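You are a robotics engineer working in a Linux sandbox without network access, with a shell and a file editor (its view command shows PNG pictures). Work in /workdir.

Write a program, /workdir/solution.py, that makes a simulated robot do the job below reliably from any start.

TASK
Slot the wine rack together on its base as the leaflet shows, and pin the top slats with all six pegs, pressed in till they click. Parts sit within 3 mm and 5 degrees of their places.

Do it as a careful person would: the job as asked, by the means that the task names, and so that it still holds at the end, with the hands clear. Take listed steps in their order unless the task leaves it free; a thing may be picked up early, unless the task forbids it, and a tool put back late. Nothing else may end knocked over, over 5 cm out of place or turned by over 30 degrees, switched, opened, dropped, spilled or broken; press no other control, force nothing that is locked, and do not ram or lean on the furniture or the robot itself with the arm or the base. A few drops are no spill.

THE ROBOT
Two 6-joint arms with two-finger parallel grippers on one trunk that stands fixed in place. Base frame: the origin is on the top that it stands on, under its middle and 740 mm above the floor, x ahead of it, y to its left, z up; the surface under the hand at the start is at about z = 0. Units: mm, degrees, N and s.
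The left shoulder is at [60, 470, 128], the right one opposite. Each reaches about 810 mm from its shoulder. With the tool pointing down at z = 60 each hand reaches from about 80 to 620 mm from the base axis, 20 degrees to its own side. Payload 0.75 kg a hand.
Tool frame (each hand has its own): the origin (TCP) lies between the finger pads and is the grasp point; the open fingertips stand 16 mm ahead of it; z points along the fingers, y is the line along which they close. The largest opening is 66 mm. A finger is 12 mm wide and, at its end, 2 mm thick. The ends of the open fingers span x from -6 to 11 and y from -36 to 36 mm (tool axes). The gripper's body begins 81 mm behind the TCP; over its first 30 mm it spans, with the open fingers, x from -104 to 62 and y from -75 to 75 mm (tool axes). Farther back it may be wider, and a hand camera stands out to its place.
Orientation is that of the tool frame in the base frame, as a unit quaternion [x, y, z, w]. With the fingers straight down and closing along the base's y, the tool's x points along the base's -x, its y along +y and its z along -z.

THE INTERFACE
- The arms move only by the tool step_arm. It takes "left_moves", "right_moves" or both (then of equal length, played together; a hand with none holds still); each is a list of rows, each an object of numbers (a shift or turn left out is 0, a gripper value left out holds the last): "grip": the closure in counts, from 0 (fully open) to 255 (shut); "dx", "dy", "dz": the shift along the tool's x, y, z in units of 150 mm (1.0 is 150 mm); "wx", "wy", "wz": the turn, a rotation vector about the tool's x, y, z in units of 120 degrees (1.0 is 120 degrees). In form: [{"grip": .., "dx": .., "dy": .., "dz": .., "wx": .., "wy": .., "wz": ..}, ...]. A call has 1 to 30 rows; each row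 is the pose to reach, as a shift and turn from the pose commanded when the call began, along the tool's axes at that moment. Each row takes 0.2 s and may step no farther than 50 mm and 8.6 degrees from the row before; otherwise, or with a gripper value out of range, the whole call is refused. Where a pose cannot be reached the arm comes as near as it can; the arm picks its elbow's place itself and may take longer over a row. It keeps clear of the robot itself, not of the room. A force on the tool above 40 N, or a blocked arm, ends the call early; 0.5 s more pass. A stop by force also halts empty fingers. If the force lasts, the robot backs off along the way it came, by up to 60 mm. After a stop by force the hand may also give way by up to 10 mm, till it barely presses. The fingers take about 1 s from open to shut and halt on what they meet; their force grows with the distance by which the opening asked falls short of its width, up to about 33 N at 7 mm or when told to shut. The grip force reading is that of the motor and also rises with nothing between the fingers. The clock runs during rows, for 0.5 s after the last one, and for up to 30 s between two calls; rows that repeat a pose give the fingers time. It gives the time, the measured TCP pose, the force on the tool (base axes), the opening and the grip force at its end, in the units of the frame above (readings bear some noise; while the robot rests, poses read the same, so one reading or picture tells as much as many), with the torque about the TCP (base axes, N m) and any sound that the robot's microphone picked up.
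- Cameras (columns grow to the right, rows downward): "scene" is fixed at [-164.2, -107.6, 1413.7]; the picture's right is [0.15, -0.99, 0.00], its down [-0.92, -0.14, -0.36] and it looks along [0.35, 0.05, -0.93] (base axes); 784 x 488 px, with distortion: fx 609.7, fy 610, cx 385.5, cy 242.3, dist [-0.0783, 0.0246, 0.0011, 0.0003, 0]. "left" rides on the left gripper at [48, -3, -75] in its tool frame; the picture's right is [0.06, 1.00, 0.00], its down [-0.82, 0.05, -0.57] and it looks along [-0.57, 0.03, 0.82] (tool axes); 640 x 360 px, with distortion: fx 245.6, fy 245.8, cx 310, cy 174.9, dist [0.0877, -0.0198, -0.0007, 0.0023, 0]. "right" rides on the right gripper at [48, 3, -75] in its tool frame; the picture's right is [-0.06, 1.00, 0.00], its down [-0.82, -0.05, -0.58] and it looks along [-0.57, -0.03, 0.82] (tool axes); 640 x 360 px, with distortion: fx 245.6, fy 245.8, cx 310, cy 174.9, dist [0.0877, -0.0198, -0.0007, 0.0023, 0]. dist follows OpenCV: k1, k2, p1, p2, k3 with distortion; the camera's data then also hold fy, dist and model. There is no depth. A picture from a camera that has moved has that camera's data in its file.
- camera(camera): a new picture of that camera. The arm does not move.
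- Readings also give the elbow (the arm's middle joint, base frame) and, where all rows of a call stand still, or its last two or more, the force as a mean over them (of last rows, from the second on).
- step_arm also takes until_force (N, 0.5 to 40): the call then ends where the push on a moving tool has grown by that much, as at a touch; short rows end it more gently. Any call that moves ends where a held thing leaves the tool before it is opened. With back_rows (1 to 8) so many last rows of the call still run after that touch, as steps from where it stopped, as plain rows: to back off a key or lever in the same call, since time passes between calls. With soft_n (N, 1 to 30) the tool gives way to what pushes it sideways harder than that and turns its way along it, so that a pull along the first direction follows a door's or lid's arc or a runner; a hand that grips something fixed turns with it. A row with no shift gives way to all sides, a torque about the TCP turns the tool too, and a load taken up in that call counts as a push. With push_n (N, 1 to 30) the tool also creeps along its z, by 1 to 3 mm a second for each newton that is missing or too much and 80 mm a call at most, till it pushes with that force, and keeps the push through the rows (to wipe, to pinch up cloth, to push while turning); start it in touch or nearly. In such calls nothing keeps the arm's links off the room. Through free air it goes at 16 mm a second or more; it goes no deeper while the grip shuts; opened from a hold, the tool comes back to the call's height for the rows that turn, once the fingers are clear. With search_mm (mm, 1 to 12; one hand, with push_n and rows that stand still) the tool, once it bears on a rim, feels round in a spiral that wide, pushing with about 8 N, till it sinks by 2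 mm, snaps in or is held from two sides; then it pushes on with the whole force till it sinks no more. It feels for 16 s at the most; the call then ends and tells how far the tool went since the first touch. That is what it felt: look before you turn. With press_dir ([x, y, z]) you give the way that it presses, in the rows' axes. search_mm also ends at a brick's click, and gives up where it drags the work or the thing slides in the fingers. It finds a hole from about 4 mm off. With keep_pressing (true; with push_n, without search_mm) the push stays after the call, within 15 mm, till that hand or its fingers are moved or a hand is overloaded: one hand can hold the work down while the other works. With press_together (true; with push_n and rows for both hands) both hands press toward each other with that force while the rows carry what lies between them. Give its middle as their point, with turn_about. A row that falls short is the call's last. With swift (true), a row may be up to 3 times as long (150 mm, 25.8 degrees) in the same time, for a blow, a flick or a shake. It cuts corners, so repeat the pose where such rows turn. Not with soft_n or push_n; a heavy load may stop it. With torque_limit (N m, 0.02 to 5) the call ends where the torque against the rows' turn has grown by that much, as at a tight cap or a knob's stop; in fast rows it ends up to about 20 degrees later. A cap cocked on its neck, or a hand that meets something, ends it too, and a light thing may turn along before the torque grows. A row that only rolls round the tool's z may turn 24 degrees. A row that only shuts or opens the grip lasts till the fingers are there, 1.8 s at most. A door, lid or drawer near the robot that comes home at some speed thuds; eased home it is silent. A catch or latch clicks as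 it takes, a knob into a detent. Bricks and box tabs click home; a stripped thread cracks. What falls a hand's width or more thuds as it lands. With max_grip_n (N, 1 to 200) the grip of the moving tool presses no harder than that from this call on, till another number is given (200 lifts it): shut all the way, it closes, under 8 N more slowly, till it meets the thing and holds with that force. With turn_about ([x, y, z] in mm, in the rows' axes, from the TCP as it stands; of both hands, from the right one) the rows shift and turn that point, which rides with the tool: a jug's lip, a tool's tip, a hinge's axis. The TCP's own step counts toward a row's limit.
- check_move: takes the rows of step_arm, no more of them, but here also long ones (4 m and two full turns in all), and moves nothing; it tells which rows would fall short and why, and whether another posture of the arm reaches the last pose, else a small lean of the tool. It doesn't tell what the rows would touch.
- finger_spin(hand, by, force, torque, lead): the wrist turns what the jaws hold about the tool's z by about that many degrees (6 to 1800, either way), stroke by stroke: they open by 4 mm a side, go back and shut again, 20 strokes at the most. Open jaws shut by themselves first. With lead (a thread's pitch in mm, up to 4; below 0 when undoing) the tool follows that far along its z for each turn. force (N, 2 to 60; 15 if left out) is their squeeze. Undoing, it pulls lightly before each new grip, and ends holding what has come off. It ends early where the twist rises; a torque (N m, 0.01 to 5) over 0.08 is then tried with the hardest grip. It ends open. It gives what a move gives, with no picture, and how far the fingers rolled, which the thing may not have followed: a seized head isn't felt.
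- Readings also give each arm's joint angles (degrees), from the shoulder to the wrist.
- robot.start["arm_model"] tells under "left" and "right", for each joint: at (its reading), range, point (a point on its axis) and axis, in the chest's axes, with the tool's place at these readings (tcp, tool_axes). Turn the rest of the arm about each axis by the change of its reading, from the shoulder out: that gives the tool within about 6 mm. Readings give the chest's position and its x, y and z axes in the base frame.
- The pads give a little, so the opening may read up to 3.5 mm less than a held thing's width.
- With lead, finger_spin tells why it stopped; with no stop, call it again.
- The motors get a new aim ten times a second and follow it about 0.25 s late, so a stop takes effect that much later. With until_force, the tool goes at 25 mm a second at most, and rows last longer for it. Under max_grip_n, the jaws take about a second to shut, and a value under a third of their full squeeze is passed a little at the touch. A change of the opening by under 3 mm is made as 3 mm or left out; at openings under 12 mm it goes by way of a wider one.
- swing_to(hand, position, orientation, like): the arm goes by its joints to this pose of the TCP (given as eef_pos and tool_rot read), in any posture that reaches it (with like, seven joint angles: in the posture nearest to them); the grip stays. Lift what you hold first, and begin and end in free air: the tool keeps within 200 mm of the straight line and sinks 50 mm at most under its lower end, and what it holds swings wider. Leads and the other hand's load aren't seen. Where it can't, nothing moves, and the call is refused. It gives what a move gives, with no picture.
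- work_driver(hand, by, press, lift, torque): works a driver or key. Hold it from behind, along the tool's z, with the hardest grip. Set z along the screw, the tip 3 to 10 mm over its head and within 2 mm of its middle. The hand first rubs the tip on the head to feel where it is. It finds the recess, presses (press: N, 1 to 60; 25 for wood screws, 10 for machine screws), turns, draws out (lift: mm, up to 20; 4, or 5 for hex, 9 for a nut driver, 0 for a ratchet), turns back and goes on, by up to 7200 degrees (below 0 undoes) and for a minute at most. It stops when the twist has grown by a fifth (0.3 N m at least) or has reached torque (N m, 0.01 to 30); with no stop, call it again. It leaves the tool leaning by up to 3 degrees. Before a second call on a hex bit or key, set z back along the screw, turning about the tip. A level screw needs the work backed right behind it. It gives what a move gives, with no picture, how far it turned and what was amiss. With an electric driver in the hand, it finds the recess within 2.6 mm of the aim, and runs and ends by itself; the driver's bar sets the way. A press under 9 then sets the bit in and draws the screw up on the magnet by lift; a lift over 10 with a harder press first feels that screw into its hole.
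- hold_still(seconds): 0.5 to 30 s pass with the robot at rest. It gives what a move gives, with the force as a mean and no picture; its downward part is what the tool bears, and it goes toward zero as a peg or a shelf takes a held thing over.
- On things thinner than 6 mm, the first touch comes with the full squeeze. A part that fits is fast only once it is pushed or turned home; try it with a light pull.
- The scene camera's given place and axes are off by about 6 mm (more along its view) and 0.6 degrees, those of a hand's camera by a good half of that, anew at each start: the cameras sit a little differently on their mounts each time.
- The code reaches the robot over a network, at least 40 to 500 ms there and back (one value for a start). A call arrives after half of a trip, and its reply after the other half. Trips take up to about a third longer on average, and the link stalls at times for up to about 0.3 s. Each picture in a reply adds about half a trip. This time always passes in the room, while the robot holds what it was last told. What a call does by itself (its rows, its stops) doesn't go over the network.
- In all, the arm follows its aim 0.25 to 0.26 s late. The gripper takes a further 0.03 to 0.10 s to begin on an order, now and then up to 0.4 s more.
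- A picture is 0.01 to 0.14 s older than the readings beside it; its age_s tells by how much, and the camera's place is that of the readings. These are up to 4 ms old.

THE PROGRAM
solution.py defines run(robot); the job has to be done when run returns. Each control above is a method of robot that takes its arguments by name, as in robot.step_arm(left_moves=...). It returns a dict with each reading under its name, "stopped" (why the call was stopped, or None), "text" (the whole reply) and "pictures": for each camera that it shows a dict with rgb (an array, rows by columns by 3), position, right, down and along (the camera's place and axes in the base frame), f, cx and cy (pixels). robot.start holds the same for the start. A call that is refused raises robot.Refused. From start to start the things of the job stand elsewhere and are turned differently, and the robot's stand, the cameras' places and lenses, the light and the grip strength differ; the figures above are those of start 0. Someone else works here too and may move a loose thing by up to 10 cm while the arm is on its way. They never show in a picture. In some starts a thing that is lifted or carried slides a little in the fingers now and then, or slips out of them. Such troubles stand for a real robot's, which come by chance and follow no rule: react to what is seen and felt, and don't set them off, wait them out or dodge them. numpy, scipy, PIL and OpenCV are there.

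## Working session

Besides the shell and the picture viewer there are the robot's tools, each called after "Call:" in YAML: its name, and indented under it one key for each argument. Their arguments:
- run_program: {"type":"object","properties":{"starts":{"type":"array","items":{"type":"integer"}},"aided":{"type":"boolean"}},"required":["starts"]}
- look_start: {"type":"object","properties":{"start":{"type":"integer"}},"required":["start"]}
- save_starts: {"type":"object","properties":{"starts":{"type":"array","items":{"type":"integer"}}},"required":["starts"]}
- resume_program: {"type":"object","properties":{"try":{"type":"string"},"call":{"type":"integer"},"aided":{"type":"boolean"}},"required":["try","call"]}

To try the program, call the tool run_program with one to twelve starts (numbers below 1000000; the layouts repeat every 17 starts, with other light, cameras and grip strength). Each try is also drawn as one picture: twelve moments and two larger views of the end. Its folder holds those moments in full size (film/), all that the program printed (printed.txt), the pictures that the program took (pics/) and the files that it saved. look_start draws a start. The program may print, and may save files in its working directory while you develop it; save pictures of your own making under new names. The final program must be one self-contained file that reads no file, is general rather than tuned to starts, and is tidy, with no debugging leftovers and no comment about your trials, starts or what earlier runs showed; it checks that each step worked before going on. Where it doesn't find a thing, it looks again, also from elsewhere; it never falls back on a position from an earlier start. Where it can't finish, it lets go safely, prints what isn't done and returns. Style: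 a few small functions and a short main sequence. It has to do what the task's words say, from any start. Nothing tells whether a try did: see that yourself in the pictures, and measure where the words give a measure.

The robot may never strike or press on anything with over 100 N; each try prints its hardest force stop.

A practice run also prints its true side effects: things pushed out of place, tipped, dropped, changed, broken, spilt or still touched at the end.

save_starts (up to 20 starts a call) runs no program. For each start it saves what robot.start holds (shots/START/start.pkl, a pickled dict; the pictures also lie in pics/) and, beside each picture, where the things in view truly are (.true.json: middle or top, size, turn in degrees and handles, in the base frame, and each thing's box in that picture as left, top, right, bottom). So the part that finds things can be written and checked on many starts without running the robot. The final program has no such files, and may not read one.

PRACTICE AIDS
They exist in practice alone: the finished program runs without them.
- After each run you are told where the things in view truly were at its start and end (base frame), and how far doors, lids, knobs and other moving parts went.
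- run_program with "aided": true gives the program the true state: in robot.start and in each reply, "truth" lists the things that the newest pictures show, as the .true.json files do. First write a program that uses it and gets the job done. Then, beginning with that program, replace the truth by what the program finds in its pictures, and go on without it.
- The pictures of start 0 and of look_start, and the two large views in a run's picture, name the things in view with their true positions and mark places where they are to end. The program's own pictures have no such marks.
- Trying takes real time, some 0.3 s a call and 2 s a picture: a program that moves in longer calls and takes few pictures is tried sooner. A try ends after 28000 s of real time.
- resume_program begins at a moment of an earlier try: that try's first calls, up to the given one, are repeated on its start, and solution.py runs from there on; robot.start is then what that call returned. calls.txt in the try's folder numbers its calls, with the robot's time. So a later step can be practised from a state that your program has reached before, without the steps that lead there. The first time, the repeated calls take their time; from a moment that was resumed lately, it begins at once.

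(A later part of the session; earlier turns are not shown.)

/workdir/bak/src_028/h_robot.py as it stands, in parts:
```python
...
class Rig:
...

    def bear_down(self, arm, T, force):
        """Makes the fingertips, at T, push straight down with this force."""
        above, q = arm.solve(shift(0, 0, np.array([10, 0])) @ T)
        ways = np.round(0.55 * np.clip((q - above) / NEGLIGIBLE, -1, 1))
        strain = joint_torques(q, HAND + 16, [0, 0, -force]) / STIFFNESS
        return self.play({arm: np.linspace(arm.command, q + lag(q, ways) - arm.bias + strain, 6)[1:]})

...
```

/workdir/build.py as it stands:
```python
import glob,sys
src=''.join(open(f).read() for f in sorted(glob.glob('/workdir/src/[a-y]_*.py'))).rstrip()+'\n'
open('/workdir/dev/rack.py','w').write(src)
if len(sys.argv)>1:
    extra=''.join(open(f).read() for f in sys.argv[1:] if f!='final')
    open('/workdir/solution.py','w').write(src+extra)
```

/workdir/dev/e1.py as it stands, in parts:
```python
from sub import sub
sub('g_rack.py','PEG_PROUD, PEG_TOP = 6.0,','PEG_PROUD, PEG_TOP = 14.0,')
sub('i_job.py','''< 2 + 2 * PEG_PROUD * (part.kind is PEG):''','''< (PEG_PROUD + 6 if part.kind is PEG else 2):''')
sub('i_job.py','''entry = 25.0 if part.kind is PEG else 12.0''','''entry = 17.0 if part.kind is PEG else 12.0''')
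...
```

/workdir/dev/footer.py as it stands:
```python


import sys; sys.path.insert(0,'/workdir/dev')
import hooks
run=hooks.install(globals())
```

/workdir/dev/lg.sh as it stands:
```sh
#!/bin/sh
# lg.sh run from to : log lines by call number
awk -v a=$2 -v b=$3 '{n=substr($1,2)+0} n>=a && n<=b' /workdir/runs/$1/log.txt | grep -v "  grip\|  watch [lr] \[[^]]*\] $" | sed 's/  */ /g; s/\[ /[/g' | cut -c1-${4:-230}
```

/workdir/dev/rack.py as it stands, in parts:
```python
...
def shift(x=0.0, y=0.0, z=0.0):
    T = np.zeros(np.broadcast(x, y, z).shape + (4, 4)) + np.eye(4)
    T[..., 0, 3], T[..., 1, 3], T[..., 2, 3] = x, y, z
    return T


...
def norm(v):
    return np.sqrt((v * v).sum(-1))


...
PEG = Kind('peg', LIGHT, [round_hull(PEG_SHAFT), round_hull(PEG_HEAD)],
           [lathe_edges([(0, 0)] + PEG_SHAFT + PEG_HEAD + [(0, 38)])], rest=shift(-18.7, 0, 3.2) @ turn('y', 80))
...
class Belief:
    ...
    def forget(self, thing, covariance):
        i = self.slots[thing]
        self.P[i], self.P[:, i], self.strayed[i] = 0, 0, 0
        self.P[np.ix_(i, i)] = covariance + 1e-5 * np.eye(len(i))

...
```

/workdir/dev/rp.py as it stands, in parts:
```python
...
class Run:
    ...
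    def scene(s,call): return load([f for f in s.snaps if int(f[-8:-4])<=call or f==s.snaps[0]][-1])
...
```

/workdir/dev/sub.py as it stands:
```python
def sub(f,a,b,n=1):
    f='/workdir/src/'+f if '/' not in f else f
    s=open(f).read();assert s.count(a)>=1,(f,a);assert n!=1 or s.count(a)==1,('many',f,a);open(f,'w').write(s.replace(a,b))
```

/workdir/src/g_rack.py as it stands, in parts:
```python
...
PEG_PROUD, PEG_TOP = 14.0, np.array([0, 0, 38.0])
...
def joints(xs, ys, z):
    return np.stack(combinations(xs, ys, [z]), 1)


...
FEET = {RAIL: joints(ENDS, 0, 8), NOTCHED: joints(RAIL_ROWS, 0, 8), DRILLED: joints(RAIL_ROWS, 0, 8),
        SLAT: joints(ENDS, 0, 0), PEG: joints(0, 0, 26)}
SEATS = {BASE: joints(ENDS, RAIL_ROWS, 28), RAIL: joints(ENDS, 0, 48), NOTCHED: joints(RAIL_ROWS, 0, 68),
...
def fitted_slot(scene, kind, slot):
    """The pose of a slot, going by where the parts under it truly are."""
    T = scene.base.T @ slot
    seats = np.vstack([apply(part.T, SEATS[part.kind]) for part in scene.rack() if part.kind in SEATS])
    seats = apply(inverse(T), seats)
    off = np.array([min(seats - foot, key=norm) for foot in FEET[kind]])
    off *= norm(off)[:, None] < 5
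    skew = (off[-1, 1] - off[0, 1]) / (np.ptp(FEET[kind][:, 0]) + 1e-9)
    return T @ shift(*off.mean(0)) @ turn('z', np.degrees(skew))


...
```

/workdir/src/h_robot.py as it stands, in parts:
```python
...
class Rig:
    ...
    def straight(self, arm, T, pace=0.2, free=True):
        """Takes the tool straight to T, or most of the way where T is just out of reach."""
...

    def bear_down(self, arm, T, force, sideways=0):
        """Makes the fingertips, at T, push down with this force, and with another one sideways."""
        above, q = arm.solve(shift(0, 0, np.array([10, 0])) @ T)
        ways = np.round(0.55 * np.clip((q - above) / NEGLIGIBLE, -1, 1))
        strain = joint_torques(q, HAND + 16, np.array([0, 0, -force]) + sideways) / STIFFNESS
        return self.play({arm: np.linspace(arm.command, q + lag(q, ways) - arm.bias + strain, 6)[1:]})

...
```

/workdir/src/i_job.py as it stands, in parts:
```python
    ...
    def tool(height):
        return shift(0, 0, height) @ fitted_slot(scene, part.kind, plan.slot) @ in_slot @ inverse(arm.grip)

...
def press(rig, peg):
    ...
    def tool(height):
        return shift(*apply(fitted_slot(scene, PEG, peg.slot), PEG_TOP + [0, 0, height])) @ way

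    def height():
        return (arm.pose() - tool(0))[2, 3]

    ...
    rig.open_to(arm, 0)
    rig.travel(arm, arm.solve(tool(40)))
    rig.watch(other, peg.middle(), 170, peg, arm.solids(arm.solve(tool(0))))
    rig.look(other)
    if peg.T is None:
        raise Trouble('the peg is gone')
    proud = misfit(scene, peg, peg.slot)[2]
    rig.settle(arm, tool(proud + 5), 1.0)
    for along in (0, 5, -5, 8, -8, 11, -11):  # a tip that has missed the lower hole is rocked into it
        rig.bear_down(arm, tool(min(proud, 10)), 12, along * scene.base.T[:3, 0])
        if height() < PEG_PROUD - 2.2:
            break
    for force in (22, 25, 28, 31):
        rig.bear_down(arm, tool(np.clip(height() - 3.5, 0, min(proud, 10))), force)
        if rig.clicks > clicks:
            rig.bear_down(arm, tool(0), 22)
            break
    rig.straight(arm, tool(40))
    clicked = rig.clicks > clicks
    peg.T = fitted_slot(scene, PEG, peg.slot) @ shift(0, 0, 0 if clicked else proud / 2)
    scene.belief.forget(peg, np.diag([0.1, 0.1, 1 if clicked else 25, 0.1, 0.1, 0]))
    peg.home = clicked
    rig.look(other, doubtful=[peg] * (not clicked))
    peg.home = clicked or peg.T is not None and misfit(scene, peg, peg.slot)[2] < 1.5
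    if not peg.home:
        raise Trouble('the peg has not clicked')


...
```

```bash
cd /workdir; cat src/d_vision.py
```

```text
# ---------------------------------------------------------------- seeing

def lookup(image, pixels):
    flat = pixels.reshape(-1, pixels.shape[-2], 2).astype(np.float32)
    found = cv2.remap(image, flat, None, cv2.INTER_LINEAR, borderMode=cv2.BORDER_REPLICATE)
    return found.reshape(pixels.shape[:-1] + image.shape[2:])


def ramp(value, low, high):
    return np.clip((value - low) / (high - low), 0, 1)


def hidden(eye, points, solids, margin=0.0):
    """Tells which points lie behind any of the posed solids."""
    out, along = np.zeros(len(points), bool), 0.02 + 0.96 * np.linspace(0, 1, 12) ** 1.5
    for solid, T in solids:
        into = inverse(T @ solid.T)
        p = apply(into, points)
        ray = apply(into, eye) - p + 1e-9
        a, b = (solid.low - margin - p) / ray, (solid.high + margin - p) / ray
        near, far = np.minimum(a, b), np.maximum(a, b)
        enter = np.maximum(np.maximum(near[:, 0], near[:, 1]), np.maximum(near[:, 2], 0))
        leave = np.minimum(np.minimum(far[:, 0], far[:, 1]), np.minimum(far[:, 2], 1))
        i = np.flatnonzero((leave > enter) & ~out)
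        if len(i):
            t = enter[i, None] + (leave - enter)[i, None] * along
            out[i] = solid.distance(p[i, None] + t[..., None] * ray[i, None]).min(1) < margin - 0.1
    return out


class Part:
    DOUBT = np.zeros(6)

    def __init__(self, kind):
        self.kind, self.T, self.slot, self.home = kind, None, None, False
        self.last_seen, self.plainness, self.failed_holds = None, 1.0, []

    def lose(self):
        self.last_seen, self.T, self.slot, self.home = copy.copy(self), None, None, False

    def fallen(self):
        return self.kind is not PEG and self.T[2, 2] < 0.7

    def solids(self):
        return [(solid, self.T) for solid in self.kind.solids]

    def middle(self):
        return apply(self.T, self.kind.middle)

    def nudge(self, step):
        self.T = self.T @ twist(step)


class Sight:
    """A picture with its camera model."""
    DOUBT = np.array([0.3, 0.3, 0.3, 0.06, 0.06, 0.06])

    def __init__(self, owner, picture, arms):
        self.owner, self.q = owner, owner.posture_at(picture)
        self.postures = [(arm, arm.q) for arm in arms]
        self.focal = np.array([picture['f'], picture['fy']], np.float32)
        self.centre = np.array([picture['cx'], picture['cy']], np.float32)
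        self.distortion = [float(k) for k in picture['dist'][:4]]
        self.image = cv2.GaussianBlur(picture['rgb'].astype(np.float32), (0, 0), 0.6)
        self.size, self.wobble = np.array(self.image.shape[1::-1]), np.eye(4)
        self.refresh()

    def nudge(self, step):
        self.wobble = self.wobble @ twist(step)
        self.refresh()

    def refresh(self):
        T, self.leverage = self.owner.camera(self.q)
        self.T = T @ self.wobble

    def pixels(self, local):
        depth = np.maximum(local[..., 2], 1)
        x, y = local[..., 0] / depth, local[..., 1] / depth
        k1, k2, p1, p2 = self.distortion
        r = np.minimum(x * x + y * y, 2.6)
        a, xy = 1 + r * (k1 + k2 * r), 2 * x * y
        return np.stack([x * a + p1 * xy + p2 * (r + 2 * x * x),
                         y * a + p2 * xy + p1 * (r + 2 * y * y)], -1) * self.focal + self.centre

    def project(self, points):
        return self.pixels(apply(inverse(self.T).astype(points.dtype), points))

    def shows(self, pixels, border=3):
        u, v = pixels[..., 0], pixels[..., 1]
        return (u > border) & (v > border) & (u < self.size[0] - 1 - border) & (v < self.size[1] - 1 - border)

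    def table_colours(self):
        x, y = combinations(np.arange(150, 550, 10.0), np.arange(-550, 551, 10.0))
        pixels = self.project(np.c_[x, y, 0 * x])
        colours = lookup(self.image, pixels)[self.shows(pixels)]
        return colours[(colours[:, 1] > 70) & (colours[:, 1] < 220)]

    def classify(self, table):
        """Maps how much each pixel looks like light wood, dark wood and bare table."""
        smooth = cv2.GaussianBlur(self.image, (0, 0), 0.7)
        red, green, blue = cv2.split(cv2.log((smooth + 10) / (table + 10).astype(np.float32)))
        redness, yellowness = red - green, green - blue
        glare, gloom = ramp(smooth[..., 0], 225, 245), 1 - ramp(green, -0.7, -0.3)
        light = ramp(yellowness - 0.5 * np.maximum(redness, 0) + 0.05 * glare - 0.06 * gloom, 0.07, 0.15)
        dark = (1 - light) * ramp(redness, 0.05, 0.11) * ramp(redness - yellowness, 0.02, 0.08)
        self.classes = cv2.merge([light, dark, (1 - light - dark) * ramp(green, -0.9, -0.65)])

    def trace(self, parts, others=()):
        """For each part, the edge samples that this camera can see."""
        self.refresh()
        facing = [self.facing_edges(part) for part in parts]
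        points = np.vstack([apply(p.T, E[:, :3] + 0.4 * unit(E[:, 6:9] + E[:, 9:12])) for p, E in zip(parts, facing)])
        eye = self.T[:3, 3]
        clear = ~hidden(eye, points, self.robot_solids(), 1.5)
        clear[clear] = ~hidden(eye, points[clear], [s for part in [*parts, *others] for s in part.solids()])
        groups = np.split(clear, np.cumsum([len(E) for E in facing])[:-1])
        return [Trace(self, part, E[keep]) for part, E, keep in zip(parts, facing, groups) if keep.sum() > 3]

    def robot_solids(self):
        solids = [solid for arm, q in self.postures for solid in arm.solids(q)]
        return [(hull, T) for hull, T in solids if hull.distance(apply(inverse(T), self.T[:3, 3])) > 4]

    def silhouette(self, points):
        """A mask of the pixels that a convex thing covers."""
        local, mask = apply(inverse(self.T), points), np.zeros(self.image.shape[:2], np.uint8)
        if (local[:, 2] > 10).any():
            outline = cv2.convexHull(np.round(self.pixels(local[local[:, 2] > 10])).astype(np.int32))
            cv2.polylines(cv2.fillConvexPoly(mask, outline, 1), [outline], True, 1, 4)
        return mask > 0

    def facing_edges(self, part):
        E, A = part.kind.edges, inverse(self.T) @ part.T
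        view = unit(inverse(A)[:3, 3] - E[:, :3])
        one, other = (view * E[:, 6:9]).sum(1), (view * E[:, 9:12]).sum(1)
        outline = (one > 0) != (other > 0)
        crease = ((E[:, 6:9] * E[:, 9:12]).sum(1) < 0.8) & (np.minimum(one, other) > 0.1)
        local = apply(A, E[:, :3])
        return np.c_[E, outline][(outline | crease) & (local[:, 2] > 20) & self.shows(self.pixels(local))]


class Trace:
    """The visible edges of one part in one picture."""

    def __init__(self, sight, part, edges):
        self.sight, self.part, self.edges = sight, part, edges
        self.outline, self.across, self.matched = edges[:, 13], np.abs(edges[:, 3]) < 0.7, 0 * edges[:, 0]
        self.place()

    def place(self):
        E, pixels = self.edges, self.sight.pixels
        self.A = inverse(self.sight.T) @ self.part.T
        self.local, R = apply(self.A, E[:, :3]), self.A[:3, :3].T
        self.at = pixels(self.local)
        along = pixels(self.local + 0.5 * E[:, 3:6] @ R) - self.at
        outward = pixels(self.local + 0.2 * (E[:, 6:9] + E[:, 9:12]) @ R) - self.at
        normal = unit(along)[:, ::-1] * [1, -1]
        self.normal = normal * np.where((outward * normal).sum(1) < 0, -1, 1)[:, None]
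        self.weight = np.minimum(norm(along) * E[:, 12] / 2, 1.5)

    def evidence(self, moves, reach):
        """How well the edges would lie on the picture after each of these moves in the camera's axes."""
        pick = slice(None, None, 1 + len(self.edges) * len(moves) // 40000)
        moves = moves.astype(np.float32)
        at = self.sight.pixels(self.local[pick].astype(np.float32) @ np.swapaxes(moves[:, :3, :3], 1, 2)
                               + moves[:, None, :3, 3])
        step = (reach * self.normal[pick]).astype(np.float32)
        anything, colour = np.ones(3, 'f'), np.eye(3, dtype='f')[self.part.kind.colour]
        change = np.abs(lookup(self.sight.image, at - step) - lookup(self.sight.image, at + step)) @ anything
        inner, outer = (lookup(self.sight.classes, at + k * step) for k in (-1, 1))
        edge = outer @ anything * change / (change + 60) + outer @ (anything - colour) * self.outline[pick]
        score = inner @ colour * edge - 0.3 * inner @ (anything - colour)
        return (score * self.sight.shows(at, 0)) @ self.weight[pick] * pick.step

    def match(self, spread):
        """Distances to the nearest fitting edges in the picture, and how clear those are."""
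        reach = int(np.ceil(2.5 * spread)) + 3
        steps = np.arange(-reach, reach + 1)
        normal = self.normal[:, None]
        line, beside = self.at[:, None] + steps[:, None] * normal, 1.2 * normal[..., ::-1] * [-1, 1]
        colours = sum(lookup(self.sight.image, line + k * beside) for k in (-1, 0, 1)) / 3
        slope = norm(colours[:, 2:] - colours[:, :-2])
        contrast = (slope / ((colours[:, 2:] + colours[:, :-2]).sum(2) / 4 + 40))[:, 1:-1] ** 2
        inside = lookup(self.sight.classes, line[:, 2:-2] - 2 * normal)[..., self.part.kind.colour]
        peak = (slope[:, 1:-1] >= slope[:, :-2]) & (slope[:, 1:-1] > slope[:, 2:])
        clarity = contrast / (contrast + 0.01) * (0.15 + 0.85 * inside) * peak
        best = (clarity * np.exp(-0.5 * (steps[2:-2] / (spread + 0.5)) ** 2)).argmax(1)
        row = np.arange(len(best))
        a, m, c = slope[row, best], slope[row, best + 1], slope[row, best + 2]
        fine = np.clip(0.5 * (a - c) / np.minimum(a - 2 * m + c, -1e-6), -0.5, 0.5)
        return steps[2:-2][best] + fine, clarity[row, best]

    def equations(self, spread):
        """Normal equations for a small twist of the part in its own axes."""
        self.place()
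        error, clarity = self.match(spread)
        weight = self.weight * clarity / (1 + (error / (0.6 * spread)) ** 2)
        self.matched = self.weight * (np.abs(error) < 1) * ramp(clarity, 0.05, 0.3)
        moved = self.sight.pixels(self.local + 0.1 * self.A[:3, :3].T[:, None])
        slope = 10 * ((moved - self.at) * self.normal).sum(2).T
        J = np.c_[slope, np.radians(np.cross(self.edges[:, :3], slope))]
        return J.T * weight @ J, J.T @ (weight * error)


def best_step(score, covariance, reaches, samples):
    """Searches the likely steps for the one that scores best, at ever finer scales."""
    best = centre = np.zeros(len(covariance))
    for reach in reaches:
        steps = RANDOM.multivariate_normal(centre, covariance, samples, method='eigh', check_valid='ignore')
        steps[:2] = best, centre
        elite = steps[np.argsort(-score(steps, reach))[:samples // 16]]
        best, centre = elite[0], elite[:len(elite) // 2].mean(0)
        covariance = 0.8 * (elite - centre).T @ (elite - centre) / len(elite) + 0.1 * covariance
    return best


class Belief:
    """A Kalman filter over the cameras' true geometry and the poses of all parts."""

    def __init__(self, things):
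        ends = np.cumsum([len(thing.DOUBT) for thing in things])
        self.slots = {thing: np.arange(end - len(thing.DOUBT), end) for thing, end in zip(things, ends)}
        self.P, self.strayed = np.zeros((ends[-1], ends[-1])), np.zeros(ends[-1])
        for thing in things:
            self.forget(thing, np.diag(thing.DOUBT ** 2))

    def covariance(self, thing):
        return self.P[np.ix_(self.slots[thing], self.slots[thing])]

    def forget(self, thing, covariance):
        i = self.slots[thing]
        self.P[i], self.P[:, i], self.strayed[i] = 0, 0, 0
        self.P[np.ix_(i, i)] = covariance + 1e-5 * np.eye(len(i))

    def push(self, thing, step):
        thing.nudge(step)
        self.strayed = self.strayed.copy()
        self.strayed[self.slots[thing]] += step

    def loosen(self, parts, doubt, frame):
        """Allows for the parts having moved together by about doubt, in the axes of frame."""
        G = np.zeros((len(self.P), 6))
        for part in parts:
            G[self.slots[part]] = carry_over(inverse(frame) @ part.T) * doubt
        self.P = self.P + G @ G.T

    def update(self, traces, spreads, keep=True):
        """Fits everything to the traced edges; with keep, the filter also grows surer."""
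        sights = list(dict.fromkeys(trace.sight for trace in traces))
        known = len(self.P)
        slots = {**self.slots, **{s: known + 6 * k + np.arange(6) for k, s in enumerate(sights)}}
        prior = np.diag(np.r_[np.zeros(known), np.tile(Sight.DOUBT ** -2, len(sights))])
        prior[:known, :known] = np.linalg.inv(self.P)
        total = np.r_[self.strayed, np.ravel([untwist(s.wobble) for s in sights])]
        for spread in spreads:
            H, b = prior.copy(), -prior @ total
            for trace in traces:
                h, g = trace.equations(spread)
                back = -carry_over(trace.A)
                J = np.c_[np.eye(6), back, back @ trace.sight.leverage] / spread
                i = np.r_[slots[trace.part], slots[trace.sight], slots[trace.sight.owner]]
                H[np.ix_(i, i)] += J.T @ h @ J
                b[i] += J.T @ g / spread
            step = np.linalg.solve(H, b)
            total += step
            for thing, i in slots.items():
                if getattr(thing, 'T', True) is not None:
                    thing.nudge(step[i])
        self.strayed = total[:known] * (not keep)
        if keep:
            P = np.linalg.inv(H)[:known, :known]
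            self.P = (P + P.T) / 2


def agreement(traces, parts=None):
    """The share of the traced edges, or of these parts', that was found in the pictures, and their amount."""
    traces = [trace for trace in traces if parts is None or trace.part in parts]
    amount = sum(trace.weight.sum() for trace in traces)
    return sum(trace.matched.sum() for trace in traces) / (amount + 1e-9), amount


def likeness(traces, parts=None):
    """Like agreement, but the edges across a part, which alone show a shift along it, have to fit as well."""
    share, amount = agreement(traces, parts)
    found, sought = 5 + sum(np.array([trace.matched, trace.weight]) @ trace.across
                            for trace in traces if parts is None or trace.part in parts) + np.zeros(2)
    return min(share, 1.25 * found / sought), amount
```

```bash
cd /workdir; dev/lg.sh 030_start66 471 507 200 | head -50; cat dev/pm.py; ls runs/030_start66/pics | head -40
```

```text
[473 0s] PRESS p16
[474 802s] travel l [270.1 442.8 310.5] err [0.2 1. -0.6]
[477 809s] travel r [454. -127. 312.4] err [-0.4 0.2 0.5]
[479 813s] look l:0.89 | 
[480 815s] straight r d [0. -0.6 -21.7] err [1.4 0.1 0.2] [0.1 -0. 0.1] F [6. 5.4 3.5] 
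[481 816s] straight r d [-1.4 -0.1 -0.2] err [0.3 1. -0.1] [-0.1 -0.1 0.1] F [3.1 2.6 -0.2] 
[482 817s] straight r d [-0.3 -1. 0.1] err [-0. -1.3 -0. ] [0.1 -0.1 0.1] F [3.6 4.1 2.5] 
[483 818s] straight r d [0. 1.3 0. ] err [-0.8 0.3 0.9] [-0.2 -0. -0. ] F [-5.4 -3.8 -4.3] 
[484 820s] bear r 12 err [-2.3 -1. 2.6] F [3.8 2.9 12.8] lean 30
[485 822s] bear r 12 err [-3.2 -0.3 2.5] F [5.3 3.3 13.7] lean 30
[486 823s] bear r 12 err [-2.9 -3.6 2.4] F [2.1 3.9 13. ] lean 30
[487 825s] bear r 12 err [-5.5 0.7 2.8] F [2.8 0.7 10.6] lean 30
[488 827s] bear r 12 err [-2.1 -5.4 2.2] F [2.4 3.1 12.7] lean 30
[489 828s] bear r 12 err [-7.8 2. 2.7] F [-0.9 -2.3 5.6] lean 30
[490 830s] bear r 12 err [-1.1 -7.2 2.8] F [-3. 1. 9.8] lean 30
[491 832s] bear r 22 err [-6.1 -2.6 2.2] F [1.1 2.2 22. ] lean 30
[492 833s] bear r 25 err [-6.8 -3.2 2.8] F [-3.5 -1.5 20.5] lean 30
[493 835s] bear r 28 err [-6.9 -3.2 3.2] F [-0.6 -0.3 27.4] lean 30
[494 836s] bear r 31 err [-6.8 -3.5 3.2] F [-3.3 -0.7 29.9] lean 30
[495 838s] straight r d [6.8 3.5 29.7] err [0.1 -1.3 -1.6] [-0.2 0. 0.3] F [-5.9 -4.1 -3.9] 
[496 838s] look l:0.68 | b0 [0.8 0.1 -0. ] 0.00/0 ; n3 [1.2 0.2 -0. ] 0.00/0 ; d4 [1.2 0.2 -0. ] 0.63/29 ; r6 [0.8 0.3 -0. ] 0.00/0 ; r7 [0.9 -0.1 -0. ] 0.00/0 ; r8 [0.9 -0.1 0. ] 0.00/0 ; r9 [0.8 0.3
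[496 838s] PRINT Trying again, as the peg has not clicked
[496 838s] RECOVER
[498 844s] travel l [271. 441.3 310.4] err [1.1 -0.5 -0.8]
[501 850s] travel r [273.6 -442.9 309.8] err [1.1 0.6 1. ]
[504 850s] look s:0.78 l:0.83 r:0.81 | 
[504 850s] PRESS p16
[507 857s] travel r [454.3 -128.1 312.7] err [-1.6 -1.2 0.8]
import sys
sys.path.insert(0,'/workdir/dev')
from rp import *
R=Run(sys.argv[1]);ims=[]
for n in map(int,sys.argv[2:]):
    k=min(R.pics,key=lambda c:abs(c-n));im=cv2.imread(R.pics[k]);im=cv2.resize(im,(640,int(im.shape[0]*640/im.shape[1])))
    im=cv2.copyMakeBorder(im,0,400-im.shape[0],0,0,0);cv2.putText(im,'%d %s'%(k,R.pics[k].split('_')[-1]),(5,20),0,.7,(0,255,255),2);ims.append(im)
while len(ims)%2: ims.append(ims[0]*0)
cv2.imwrite('/tmp/p.png',np.vstack([np.hstack(ims[i:i+2]) for i in range(0,len(ims),2)]))
521_left.json
521_left.png
522_left.json
522_left.png
523_right.json
523_right.png
529_left.json
529_left.png
546_left.json
546_left.png
553_scene.json
553_scene.png
554_left.json
554_left.png
555_right.json
555_right.png
560_left.json
560_left.png
568_left.json
568_left.png
574_scene.json
574_scene.png
575_left.json
575_left.png
576_right.json
576_right.png
581_left.json
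581_left.png
590_left.json
590_left.png
596_scene.json
596_scene.png
597_left.json
597_left.png
598_right.json
598_right.png
603_left.json
603_left.png
604_right.json
604_right.png
```

```bash
cd /workdir; python3 - <<'E'
import cv2,numpy as np
ims=[cv2.imread('runs/030_start66/pics/%s_left.png'%n) for n in (521,529,546,554)]
out=[cv2.resize(i[80:260,200:440],None,fx=3,fy=3,interpolation=cv2.INTER_CUBIC) for i in ims]
cv2.imwrite('/tmp/p.png',np.vstack([np.hstack(out[:2]),np.hstack(out[2:])]))
E
grep -n "camera" runs/030_start66/calls.txt | sed -n '/^5[2-5]/p' | head -20; ls runs/030_start66 runs/030_start66/film
```

```text
54:54 106.6 s camera
523:523 885.9 s camera
524:524 886.1 s camera
525:525 886.3 s camera
530:530 897.3 s camera
539:539 910.4 s camera
545:545 921.8 s camera
546:546 922.0 s camera
547:547 922.2 s camera
552:552 936.3 s camera
553:553 936.5 s camera
558:558 950.2 s camera
559:559 950.4 s camera
runs/030_start66:
calls.txt
data.pkl
film
film.png
log.txt
ov
pics
printed.txt
snap
solution.py

runs/030_start66/film:
00_797s.png
01_850s.png
02_886s.png
03_950s.png
04_985s.png
05_1042s.png
06_1043s.png
07_1080s.png
08_1097s.png
09_1138s.png
10_1155s.png
11_1192s.png
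```

View /tmp/p.png

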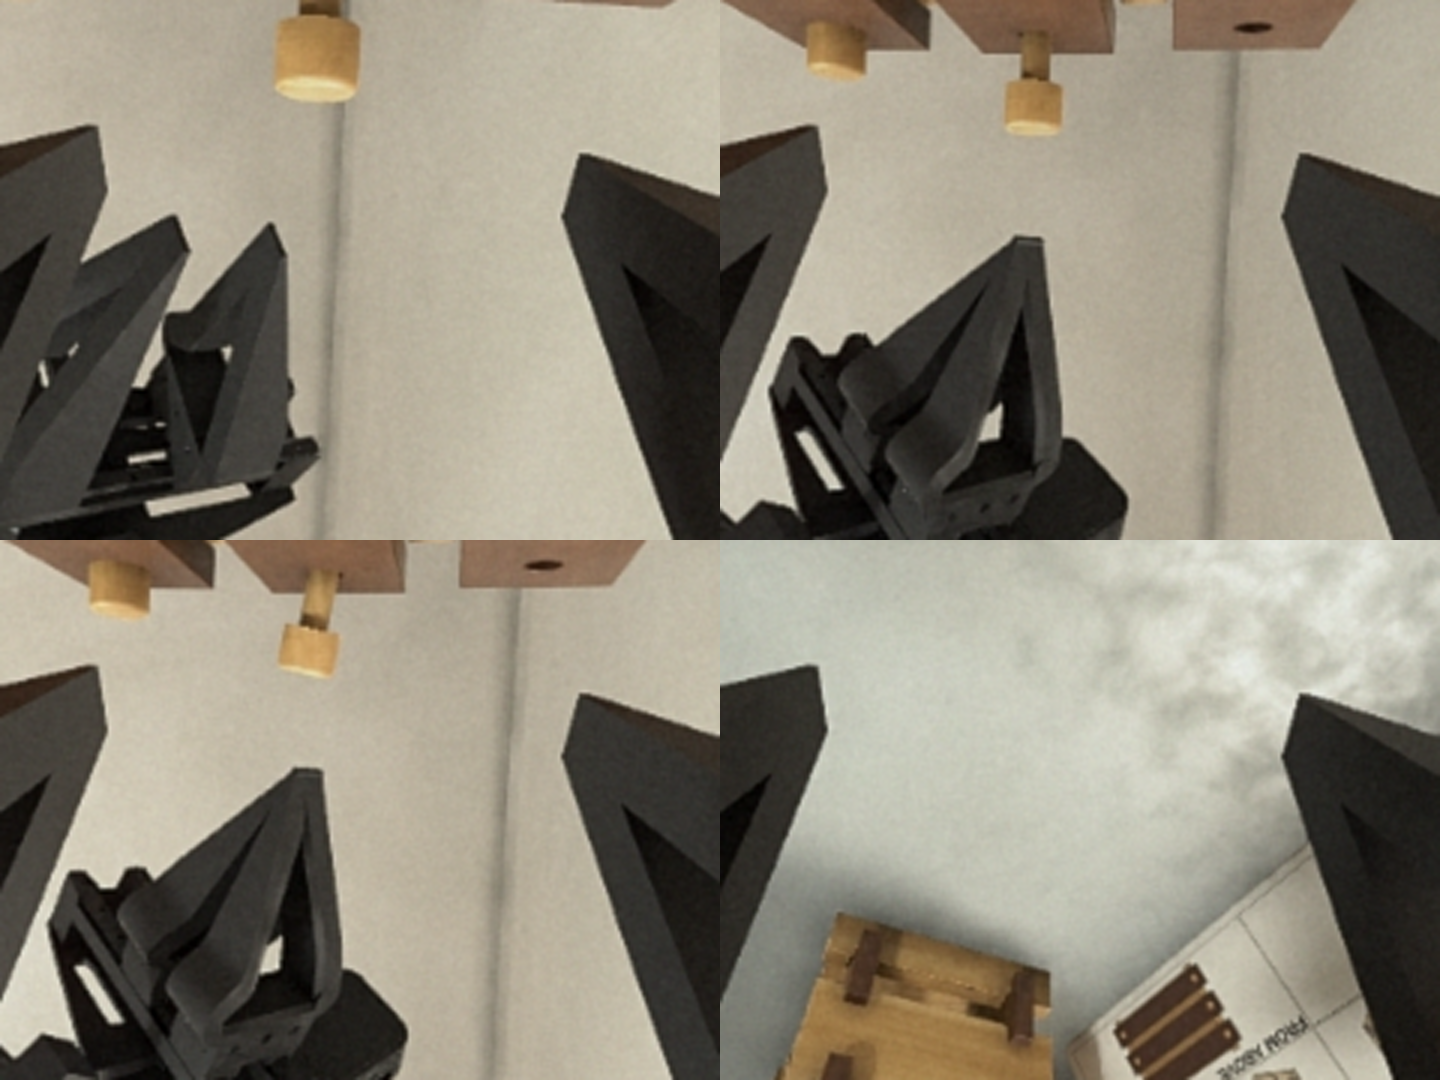

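```bash
cd /workdir; ./e <<'E'
from sub import sub
sub('i_job.py','''    for along in (0, 5, -5, 8, -8, 11, -11):  # a tip that has missed the lower hole is rocked into it
        rig.bear_down(arm, tool(min(proud, 10)), 12, along * scene.base.T[:3, 0])
        if height() < PEG_PROUD - 2.2:
            break
''','''    for along in (0, 4, -4, 7, -7, 10, -10):  # a tip that has missed the lower hole is rocked into it
        rig.bear_down(arm, shift(*along * scene.base.T[:3, 0]) @ tool(min(proud, 10)), 12)
        if height() < PEG_PROUD - 3:
            break
''')
sub('i_job.py','''    rig.straight(arm, tool(40))
    clicked = rig.clicks > clicks
    peg.T = fitted_slot(scene, PEG, peg.slot) @ shift(0, 0, 0 if clicked else proud / 2)
    scene.belief.forget(peg, np.diag([0.1, 0.1, 1 if clicked else 25, 0.1, 0.1, 0]))
''','''    left = np.clip(height(), 0, proud)
    rig.straight(arm, tool(40))
    clicked = rig.clicks > clicks
    peg.T = fitted_slot(scene, PEG, peg.slot) @ shift(0, 0, 0 if clicked else left)
    scene.belief.forget(peg, np.diag([0.1, 0.1, 1, 0.1, 0.1, 0] if clicked else [1, 1, 16, 16, 16, 0]))
''')
sub('h_robot.py','''    def bear_down(self, arm, T, force, sideways=0):
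        """Makes the fingertips, at T, push down with this force, and with another one sideways."""''','''    def bear_down(self, arm, T, force):
        """Makes the fingertips, at T, push down with this force."""''')
sub('h_robot.py','np.array([0, 0, -force]) + sideways)','[0, 0, -force])')
sub('g_rack.py','PEG: joints(0, 0, 26)}','PEG: joints(0, 0, 20)}')
sub('g_rack.py','''    """The pose of a slot, going by where the parts under it truly are."""''','''    """The pose of a slot, going by where the parts under it truly are. A peg goes midway between its two holes."""''')
sub('g_rack.py','''    off = np.array([min(seats - foot, key=norm) for foot in FEET[kind]])
    off *= norm(off)[:, None] < 5
''','''    off = np.array([sorted(seats - foot, key=norm)[:1 + (kind is PEG)] for foot in FEET[kind]]).mean(1)
    off *= norm(off)[:, None] < 5
''')
E
grep -n "FEET\|SEATS" src/*.py; sed -n '/def jiggle/,/def find_base/p' src/e_find.py | head -5; cat src/e_find.py
```

```text
src/g_rack.py:22:FEET = {RAIL: joints(ENDS, 0, 8), NOTCHED: joints(RAIL_ROWS, 0, 8), DRILLED: joints(RAIL_ROWS, 0, 8),
src/g_rack.py:24:SEATS = {BASE: joints(ENDS, RAIL_ROWS, 28), RAIL: joints(ENDS, 0, 48), NOTCHED: joints(RAIL_ROWS, 0, 68),
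src/g_rack.py:31:    seats = np.vstack([apply(part.T, SEATS[part.kind]) for part in scene.rack() if part.kind in SEATS])
src/g_rack.py:33:    off = np.array([sorted(seats - foot, key=norm)[:1 + (kind is PEG)] for foot in FEET[kind]]).mean(1)
src/g_rack.py:35:    skew = (off[-1, 1] - off[0, 1]) / (np.ptp(FEET[kind][:, 0]) + 1e-9)
src/g_rack.py:41:    feet = apply(inverse(fitted_slot(scene, part.kind, slot)) @ part.T, FEET[part.kind])
src/g_rack.py:42:    return np.abs(feet[np.argsort(feet[:, 0])] - FEET[part.kind]).max(0)
    def jiggle(self, doubt):
        """Allows for the play in the rack's joints: planks tip sideways, slats slide along."""
        for part in self.rack()[1:]:
            play = (0.3, 0.05, 0.03, 0.05, 0.01, 0.02) if part.kind is SLAT else (0.05, 0.05, 0.02, 0.12, 0.01, 0.02)
            self.belief.loosen([part], doubt * np.array(play), part.T)
# ---------------------------------------------------------------- finding parts on the table

CELL, CORNER, CELLS = 3.0, np.array([-12.0, -696.0]), (268, 464)


def unexplained(sight, known):
    """The picture's class maps without what the robot and the known parts account for."""
    sight.refresh()
    classes = sight.classes.copy()
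    for part in known:
        classes[sight.silhouette(apply(part.T, part.kind.points)), :BARE] = 0
    for hull, T in sight.robot_solids():
        classes[sight.silhouette(apply(T, hull.corners))] = 0
    return classes


def votes(sights, maps, colour, level):
    """From -1 to 1 for each cell at this height: is it filled with this colour, as seen from all sides?"""
    x, y = np.meshgrid(*((np.arange(n // 4) * 4 + 1.5) * CELL + c for n, c in zip(CELLS, CORNER)))
    total = np.zeros(CELLS[::-1] + (3,), np.float32)
    for sight, classes in zip(sights, maps):
        local = apply(inverse(sight.T), np.dstack([x, y, 0 * x + level])).astype(np.float32)
        sharpness = cv2.resize(np.minimum(sight.focal[0] / norm(local), 1) * (local[..., 2] > 0), CELLS)[..., None]
        total += sharpness * cv2.remap(classes, cv2.resize(sight.pixels(local), CELLS), None, cv2.INTER_LINEAR)
    return (total[..., colour] - total[..., BARE]) / (total.sum(2) + 0.4)


def stencils(kind, rest):
    """For a few heights, weights that reward the part's section and punish the space round it."""
    reach = int(norm(apply(rest, kind.edges[:, :3])[:, :2]).max() / CELL) + 6
    x, y = np.meshgrid(*[np.arange(-reach, reach + 1) * CELL] * 2)
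    top = apply(rest, kind.edges[:, :3])[:, 2].max()
    levels = (0.35 * top, 0.8 * top, top + 22)
    distances = [distance_to(kind.wood, apply(inverse(rest), np.dstack([x, y, 0 * x + z]))) for z in levels]
    near = cv2.dilate(np.uint8(np.minimum(*distances[:2]) < 0), np.ones((9, 9), np.uint8)) > 0
    out = []
    for level, distance in zip(levels, distances):
        inside, ring = distance < 0, near & (distance > 3)
        weights = inside / max(inside.sum(), 1) - 0.5 * ring / ring.sum()
        out.append((level, np.float32(weights * (0.4 if inside.any() else 0.2) * 1.4)))
    return out


def candidates(sights, known, kind, rest):
    """Likely poses of a part of this kind on the table, best first."""
    maps = [unexplained(sight, known) for sight in sights]
    layers = [(votes(sights, maps, kind.colour, level), weights) for level, weights in stencils(kind, rest)]
    headings = {PEG: range(0, 360, 15), LEAFLET: range(-130, -49, 3)}.get(kind, range(0, 180, 3))
    best, best_heading = np.full(CELLS[::-1], -9, np.float32), np.zeros(CELLS[::-1])
    for heading in headings:
        score = 0
        for layer, weights in layers:
            M = cv2.getRotationMatrix2D((len(weights) // 2,) * 2, -heading, 1)
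            score += cv2.filter2D(layer, -1, cv2.warpAffine(weights, M, weights.shape), borderType=cv2.BORDER_CONSTANT)
        best_heading[score > best] = heading
        best = np.maximum(best, score)
    j, i = np.nonzero((best == cv2.dilate(best, np.ones((7, 7), np.uint8))) & (best > 0.05))
    order = np.argsort(-best[j, i])[:40]
    i, j = i[order], j[order]
    return shift(CORNER[0] + CELL * i, CORNER[1] + CELL * j) @ turn('z', best_heading[j, i]) @ rest


def overlap(part, others):
    """How deep the part reaches into any of the others."""
    return max([-distance_to(b.kind.solids, apply(inverse(b.T) @ a.T, a.kind.inner_points)).min()
                for other in others for a, b in ((part, other), (other, part))], default=-99)


def remember(*things):
    return [(thing, dict(vars(thing))) for thing in things]


def restore(states):
    for thing, state in states:
        vars(thing).update(state)


class Scene:
    """The parts, the cameras, and what is believed about them."""

    def __init__(self, start):
        self.arms = [Arm('left', 1, start), Arm('right', -1, start)]
        self.overview = SceneCamera(start)
        self.parts = [Part(kind) for kind, count in (
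            (BASE, 1), (HOLDER, 1), (DRILLED, 2), (NOTCHED, 2), (RAIL, 4), (SLAT, 3), (LEAFLET, 1), (PEG, 6))
            for _ in range(count)]
        self.base, self.table_colour = self.parts[0], {}
        self.belief, self.phantoms = Belief([*self.arms, self.overview, *self.parts]), []

    def known(self, but=()):
        return [part for part in self.parts if part.T is not None and part not in but]

    def missing(self):
        return [part for part in self.parts if part.T is None]

    def loose(self):
        return [part for part in self.known() if part.kind in HOLDS and not part.home]

    def rack(self):
        return [self.base] + [part for part in self.known() if part.slot is not None]

    def fast(self):
        """The parts that cannot move but with the base: those with others on top, pressed pegs and their slats."""
        top = max((part.slot[2, 3] for part in self.rack()[1:]), default=0)
        pinned = [part.slot[1, 3] for part in self.parts if part.home and part.kind is PEG]
        return [part for part in self.parts if part.home
                and (part.slot[1, 3] in pinned if part.kind in (SLAT, PEG) else part.slot[2, 3] < top)]

    def solids(self, but=()):
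        return [solid for part in self.known([*but, *(arm.load for arm in self.arms)]) for solid in part.solids()]

    def other(self, arm):
        return self.arms[arm is self.arms[0]]

    def room(self, arm, solids, other_at=None):
        """What this arm has to keep clear of; the other arm is taken to be parked unless its posture is given."""
        other = self.other(arm)
        if other_at is None:
            return Room(TABLE + FIXTURES + solids + other.solids(other.parked()))
        return Room(TABLE + FIXTURES + solids + other.solids(other_at) + (other.load.solids() if other.load else []))

    def set_down(self, part, T, doubt):
        """Takes the part to be resting at about T."""
        part.T = part.kind.righted(T)
        self.belief.forget(part, 0)
        self.slide([part], doubt)

    def unsettle(self, part, doubt):
        """Allows for the part having shifted and tipped by about doubt."""
        self.belief.loosen([part], doubt * np.array([1.5, 1, 1, 2, 0.7, 0.7]), part.T @ shift(*part.kind.middle))

    def slide(self, parts, doubt):
        """Allows for the parts having slid over the table together by about doubt."""
        heading = 120 / norm(parts[0].kind.high - parts[0].kind.low)
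        self.belief.loosen(parts, doubt * np.array([1, 1, 0.01, 0.005, 0.005, heading]), shift(*parts[0].middle()))

    def jiggle(self, doubt):
        """Allows for the play in the rack's joints: planks tip sideways, slats slide along."""
        for part in self.rack()[1:]:
            play = (0.3, 0.05, 0.03, 0.05, 0.01, 0.02) if part.kind is SLAT else (0.05, 0.05, 0.02, 0.12, 0.01, 0.02)
            self.belief.loosen([part], doubt * np.array(play), part.T)

    def traces(self, sights, parts):
        return [trace for sight in sights for trace in sight.trace(parts, self.known(parts))]

    def realign(self, parts, sights, reaches, covariance=None, samples=200):
        """Moves doubtful parts together to where they fit these pictures best, and tells how well."""
        traces = sorted(self.traces(sights, parts), key=lambda trace: -trace.weight.sum())[:4 + 2 * len(parts)]
        frame = parts[0].T
        views = [inverse(trace.sight.T) @ frame for trace in traces]

        def score(steps, reach):
            moves = twist(steps)
            return sum(t.evidence(A @ moves @ inverse(A), reach) for t, A in zip(traces, views)) + np.zeros(len(steps))

        best = best_step(score, self.belief.covariance(parts[0]) if covariance is None else covariance, reaches, samples)
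        for part in parts:
            part.T = frame @ twist(best) @ inverse(frame) @ part.T
        return score(best[None], 1.5)[0] / (agreement(traces)[1] + 20)

    def learn_colours(self, sights):
        for owner in (*self.arms, self.overview):
            colours = np.vstack([sight.table_colours() for sight in sights if sight.owner is owner])
            redness = colours[:, 0] / colours[:, 1]
            self.table_colour[owner] = np.median(colours[redness < np.percentile(redness, 50)], 0)
        for sight in sights:
            sight.classify(self.table_colour[sight.owner])

    def calibrate(self, owner, sights):
        """Learns a camera's true geometry from its pictures of the known parts; tells how well they fit then."""
        for share, reaches in ((1.0, (14, 12, 10, 8, 6)), (0.1, (6, 5, 4, 3, 2, 2))):
            traces = self.traces(sights, self.known())
            step = best_step(lambda steps, reach: sum(t.evidence(twist(-steps @ t.sight.leverage.T), reach)
                                                      for t in traces) + np.zeros(len(steps)),
                             share * self.belief.covariance(owner), reaches, 400)
            self.belief.push(owner, step)
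        self.belief.update(self.traces(sights, self.known()), (3, 2, 2), keep=False)
        traces = self.traces(sights, self.known())
        self.belief.update(traces, (1.5, 1, 1), keep=False)
        return agreement(traces)[0]

    def find_base(self, sights):
        """Finds the base in the overview and calibrates both arms on it."""
        overviews, guesses = [sight for sight in sights if sight.owner is self.overview], []
        for source in (overviews, sights):
            for T in candidates(source, [], BASE, BASE.rest)[:4]:
                self.set_down(self.base, T, 15.0)
                guesses.append((self.realign([self.base], overviews[-2:], (6, 4, 2.5, 1.5)), self.base.T))
        for _, T in sorted(guesses, key=lambda guess: -guess[0])[:3]:
            self.set_down(self.base, T, 15.0)
            before = remember(self.belief, self.overview, *self.arms, *sights)
            self.belief.update(self.traces(overviews, [self.base]), (2, 1, 1))
            if all(self.calibrate_surely(arm, [s for s in sights if s.owner is arm]) for arm in self.arms):
                return
            restore(before)
        self.base.T = None

    def calibrate_surely(self, arm, sights):
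        things = self.belief, self.base, self.overview, *self.arms, *sights
        before, tries = remember(*things), []
        while len(tries) < 5 and not any(fit > 0.75 for fit, _ in tries):
            restore(before)
            tries.append((self.calibrate(arm, sights), remember(*things)))
        fit, state = max(tries, key=lambda attempt: attempt[0])
        restore(state)
        self.belief.update(self.traces(sights, [self.base]), (1,))
        return fit > 0.55

    def place_missing(self, missing, sights, rejected):
        """Puts each missing part on the best free candidate."""
        for kind in dict.fromkeys(part.kind for part in missing):
            found = iter(candidates(sights, self.known(), kind, kind.rest))
            for part in [part for part in missing if part.kind is kind]:
                if not any(self.try_candidate(part, T, self.near_enough(part, sights), rejected) for T in found):
                    part.T = None

    def near_enough(self, part, sights):
        return [sight for sight in sights if part.kind is not PEG or sight.owner is not self.overview]

    def place_lost(self, part, sights):
        """Puts a part where it fits best: where it was last seen, or standing, lying or leaning somewhere else."""
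        kind, others, fits = part.kind, self.known(), [(0.2, None)]
        rests = [kind.lying(turn('x', angle)) for angle in (0, 90, -90)[:3 - (kind in REVERSIBLE)]] * (kind is not PEG)
        guesses = [T for rest in rests for T in [*candidates(sights, others, kind, rest)[:3], *self.landings(part, rest)]]
        for T in [part.last_seen.T] + guesses:
            for doubt in (0.5, 6.0)[:1 + (kind is not PEG)]:
                self.set_down(part, T, 4.0)
                self.unsettle(part, doubt)
                fit = self.realign([part], self.near_enough(part, sights), (6, 4, 2.5, 1.5), samples=300)
                fits.append((fit * (overlap(part, others) < 4), part.T))
        part.T = max(fits, key=lambda fit: fit[0])[1]
        if part.T is not None:
            self.set_down(part, part.T, 2.0)
            self.unsettle(part, 2.0)

    def landings(self, part, rest):
        """Poses in which the part may have landed, also on top of others, if it fell from where it was last seen."""
        (x, y, z), along = part.last_seen.middle(), part.last_seen.T[:2, 0]
        room = Room(self.solids([part]))
        for dx, dy, heading in RANDOM.normal([0, 0, np.degrees(np.arctan2(*along[::-1]))], [15, 15, 8], (3, 3)):
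            fall = shift(x + dx, y + dy, np.linspace(z, 0, 60)) @ turn('z', heading) @ rest
            yield fall[np.argmax(np.r_[room.gaps([(part.kind.points, fall[1:], 0)], 1.0) < 0, True])]

    def try_candidate(self, part, T, sights, rejected):
        part.T, small, fits = T, part.kind is PEG, []
        if any(kind is part.kind and norm(part.middle() - at) < 10 for kind, at in rejected):
            return False
        if overlap(part, self.known([part])) > (2.5 if small or part.kind is SLAT else 3.5):
            return False
        about = shift(*part.middle())
        for T in [T] + [about @ turn('z', 180) @ inverse(about) @ T] * small:
            self.set_down(part, T, 6.0 if part.kind in (PEG, LEAFLET) else 2.5)
            fits.append((self.realign([part], sights, (4, 2.5, 1.5)), part.T))
        fit, T = max(fits, key=lambda fit: fit[0])
        self.set_down(part, T, 3.0)
        return not small or fit > 0.4 and overlap(part, self.known([part])) < 2.5

    def sort_boards(self, boards, sights):
        """Tells the drilled boards from the notched ones by their top edges."""
        def fit(part, kind):
            guess = Part(kind)
            guess.T = part.T
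            traces = [trace for sight in sights for trace in sight.trace([guess], self.known([part]))]
            for trace in traces:
                trace.equations(1)
            return agreement(traces)[0]

        kinds = sorted((part.kind for part in boards), key=lambda kind: kind is NOTCHED)
        for part, kind in zip(sorted(boards, key=lambda p: fit(p, NOTCHED) - fit(p, DRILLED)), kinds):
            part.kind = kind

    def recalibrate_overview(self, sights):
        self.belief.forget(self.overview, np.diag(self.overview.DOUBT ** 2) / 4)
        overviews = [sight for sight in sights if sight.owner is self.overview]
        self.calibrate(self.overview, overviews[-1:])
        self.belief.update(self.traces(overviews, self.known()), (1,))

    def find(self, sights):
        """Looks for all missing parts in these pictures: first the large ones, then the pegs."""
        for small in (False, True):
            wanted, rejected = [part for part in self.missing() if (part.kind is PEG) == small], list(self.phantoms)
            for part in wanted:
                if part.last_seen:
                    self.place_lost(part, sights)
            self.sift(wanted, sights)
            for _ in range(4):
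                missing = [part for part in wanted if part.T is None and (small or not part.last_seen)]
                self.place_missing(missing, sights, rejected)
                wrong = self.sift(missing, sights)
                rejected += wrong
                if not wrong:
                    break
        self.belief.update(self.traces(sights, self.known()), (1,))

    def sift(self, parts, sights):
        """Fits those of the parts that have just been placed, and takes back the ones that do not show there."""
        fresh, wrong = [part for part in parts if part.T is not None], []
        traces = self.fit_fresh(fresh, sights) if fresh else []
        for part in fresh:
            share, amount = likeness([t for t in traces if self.near_enough(part, [t.sight])], [part])
            if share < (0.53 if part.kind is PEG else 0.45) or amount < 15:
                wrong.append((part.kind, part.middle()))
                part.T = None
            elif part.last_seen and norm(part.middle() - part.last_seen.middle()) < 3:
                part.plainness *= 0.6
        return wrong

    def fit_fresh(self, fresh, sights):
        self.belief.update(self.traces(sights, self.known()), (2, 1.5), keep=False)
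        self.sort_boards([part for part in fresh if part.kind in (NOTCHED, DRILLED)], sights)
        for part in fresh:
            if part.kind is not PEG:
                self.realign([part], sights, (4, 2.5, 1.5), np.diag([15.0 ** 2, 0, 0, 0, 0, 0]), 64)
        traces = self.traces(sights, self.known())
        self.belief.update(traces, (1.5, 1, 1), keep=False)
        return traces

    def follow(self, sights, doubtful=()):
        """Follows all parts in new pictures; those that are no longer where they were count as missing."""
        for part in self.known(self.rack() + [arm.load for arm in self.arms]):
            self.slide([part], 0.15)
        self.slide(self.rack(), 0.3)
        self.jiggle(1.0)
        for arm in self.arms:
            self.belief.P[arm_joints := self.belief.slots[arm][:6], arm_joints] += 0.01 ** 2
        for part in doubtful:
            self.realign([part], sights, (6, 4, 2.5, 1.5))
        traces = self.traces(sights, self.known())
        self.belief.update(traces, (2.5, 1.5, 1, 1))
        astray = [part for part in self.known() if self.is_astray(part, traces)]
        for part in astray:
            if part.slot is None or self.base not in astray:
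                self.chase(part, sights)
        return traces

    def is_astray(self, part, traces):
        """Tells whether the part is not where it was thought to be. The base stands for all that is fast on it."""
        fast = self.fast()
        share, amount = likeness(traces, [part, *fast * (part is self.base)])
        if part.kind is PEG:
            return share < 0.22 * part.plainness and amount > 25 and not part.home
        return share < (0.15 if part in fast else 0.35) * part.plainness and amount > (100 if part in fast else 60)

    def chase(self, part, sights):
        """Seeks a part ever farther from where it was; if it is not there, it counts as missing."""
        group = self.rack() if part is self.base else [part]
        before = remember(self.belief, self.overview, *self.arms, *self.parts, *sights)
        holder = next((arm for arm in self.arms if arm.load is part), None)
        for far in (1, 4, 8)[:2 + (part is self.base)]:
            if holder:
                self.belief.loosen(group, [4 * far, 1, 4 * far, 2, 6 * far + 12 * (part.kind is PEG), 2], holder.pose())
            elif part.slot is not None or part.fallen():
                self.unsettle(part, 2.5 * far)
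            else:
                self.slide(group, 7.0 * (far if part is self.base else 1))
            self.realign(group, sights, (10, 7, 5, 3, 2, 1.5), samples=300 * far)
            traces = self.traces(sights, group)
            self.belief.update(traces, (2.5, 1.5, 1, 1))
            share, amount = likeness(traces)
            if share > 0.45 and amount > 15:
                part.home = part.home and (part in self.fast() or misfit(self, part, part.slot).max() < 3)
                return
            restore(before)
        if holder or part is self.base:
            part.plainness *= 0.8
            raise Trouble('the %s cannot be made out' % part.kind.name)
        part.lose()
```

```bash
cd /workdir; echo '{"overlays":false,"resume":"/workdir/runs/028_start66/snap/0471.pkl","stop_at":"peg","misses":1}' > dev/cfg.json; python3 build.py dev/footer.py
```

```text
(no output)
```

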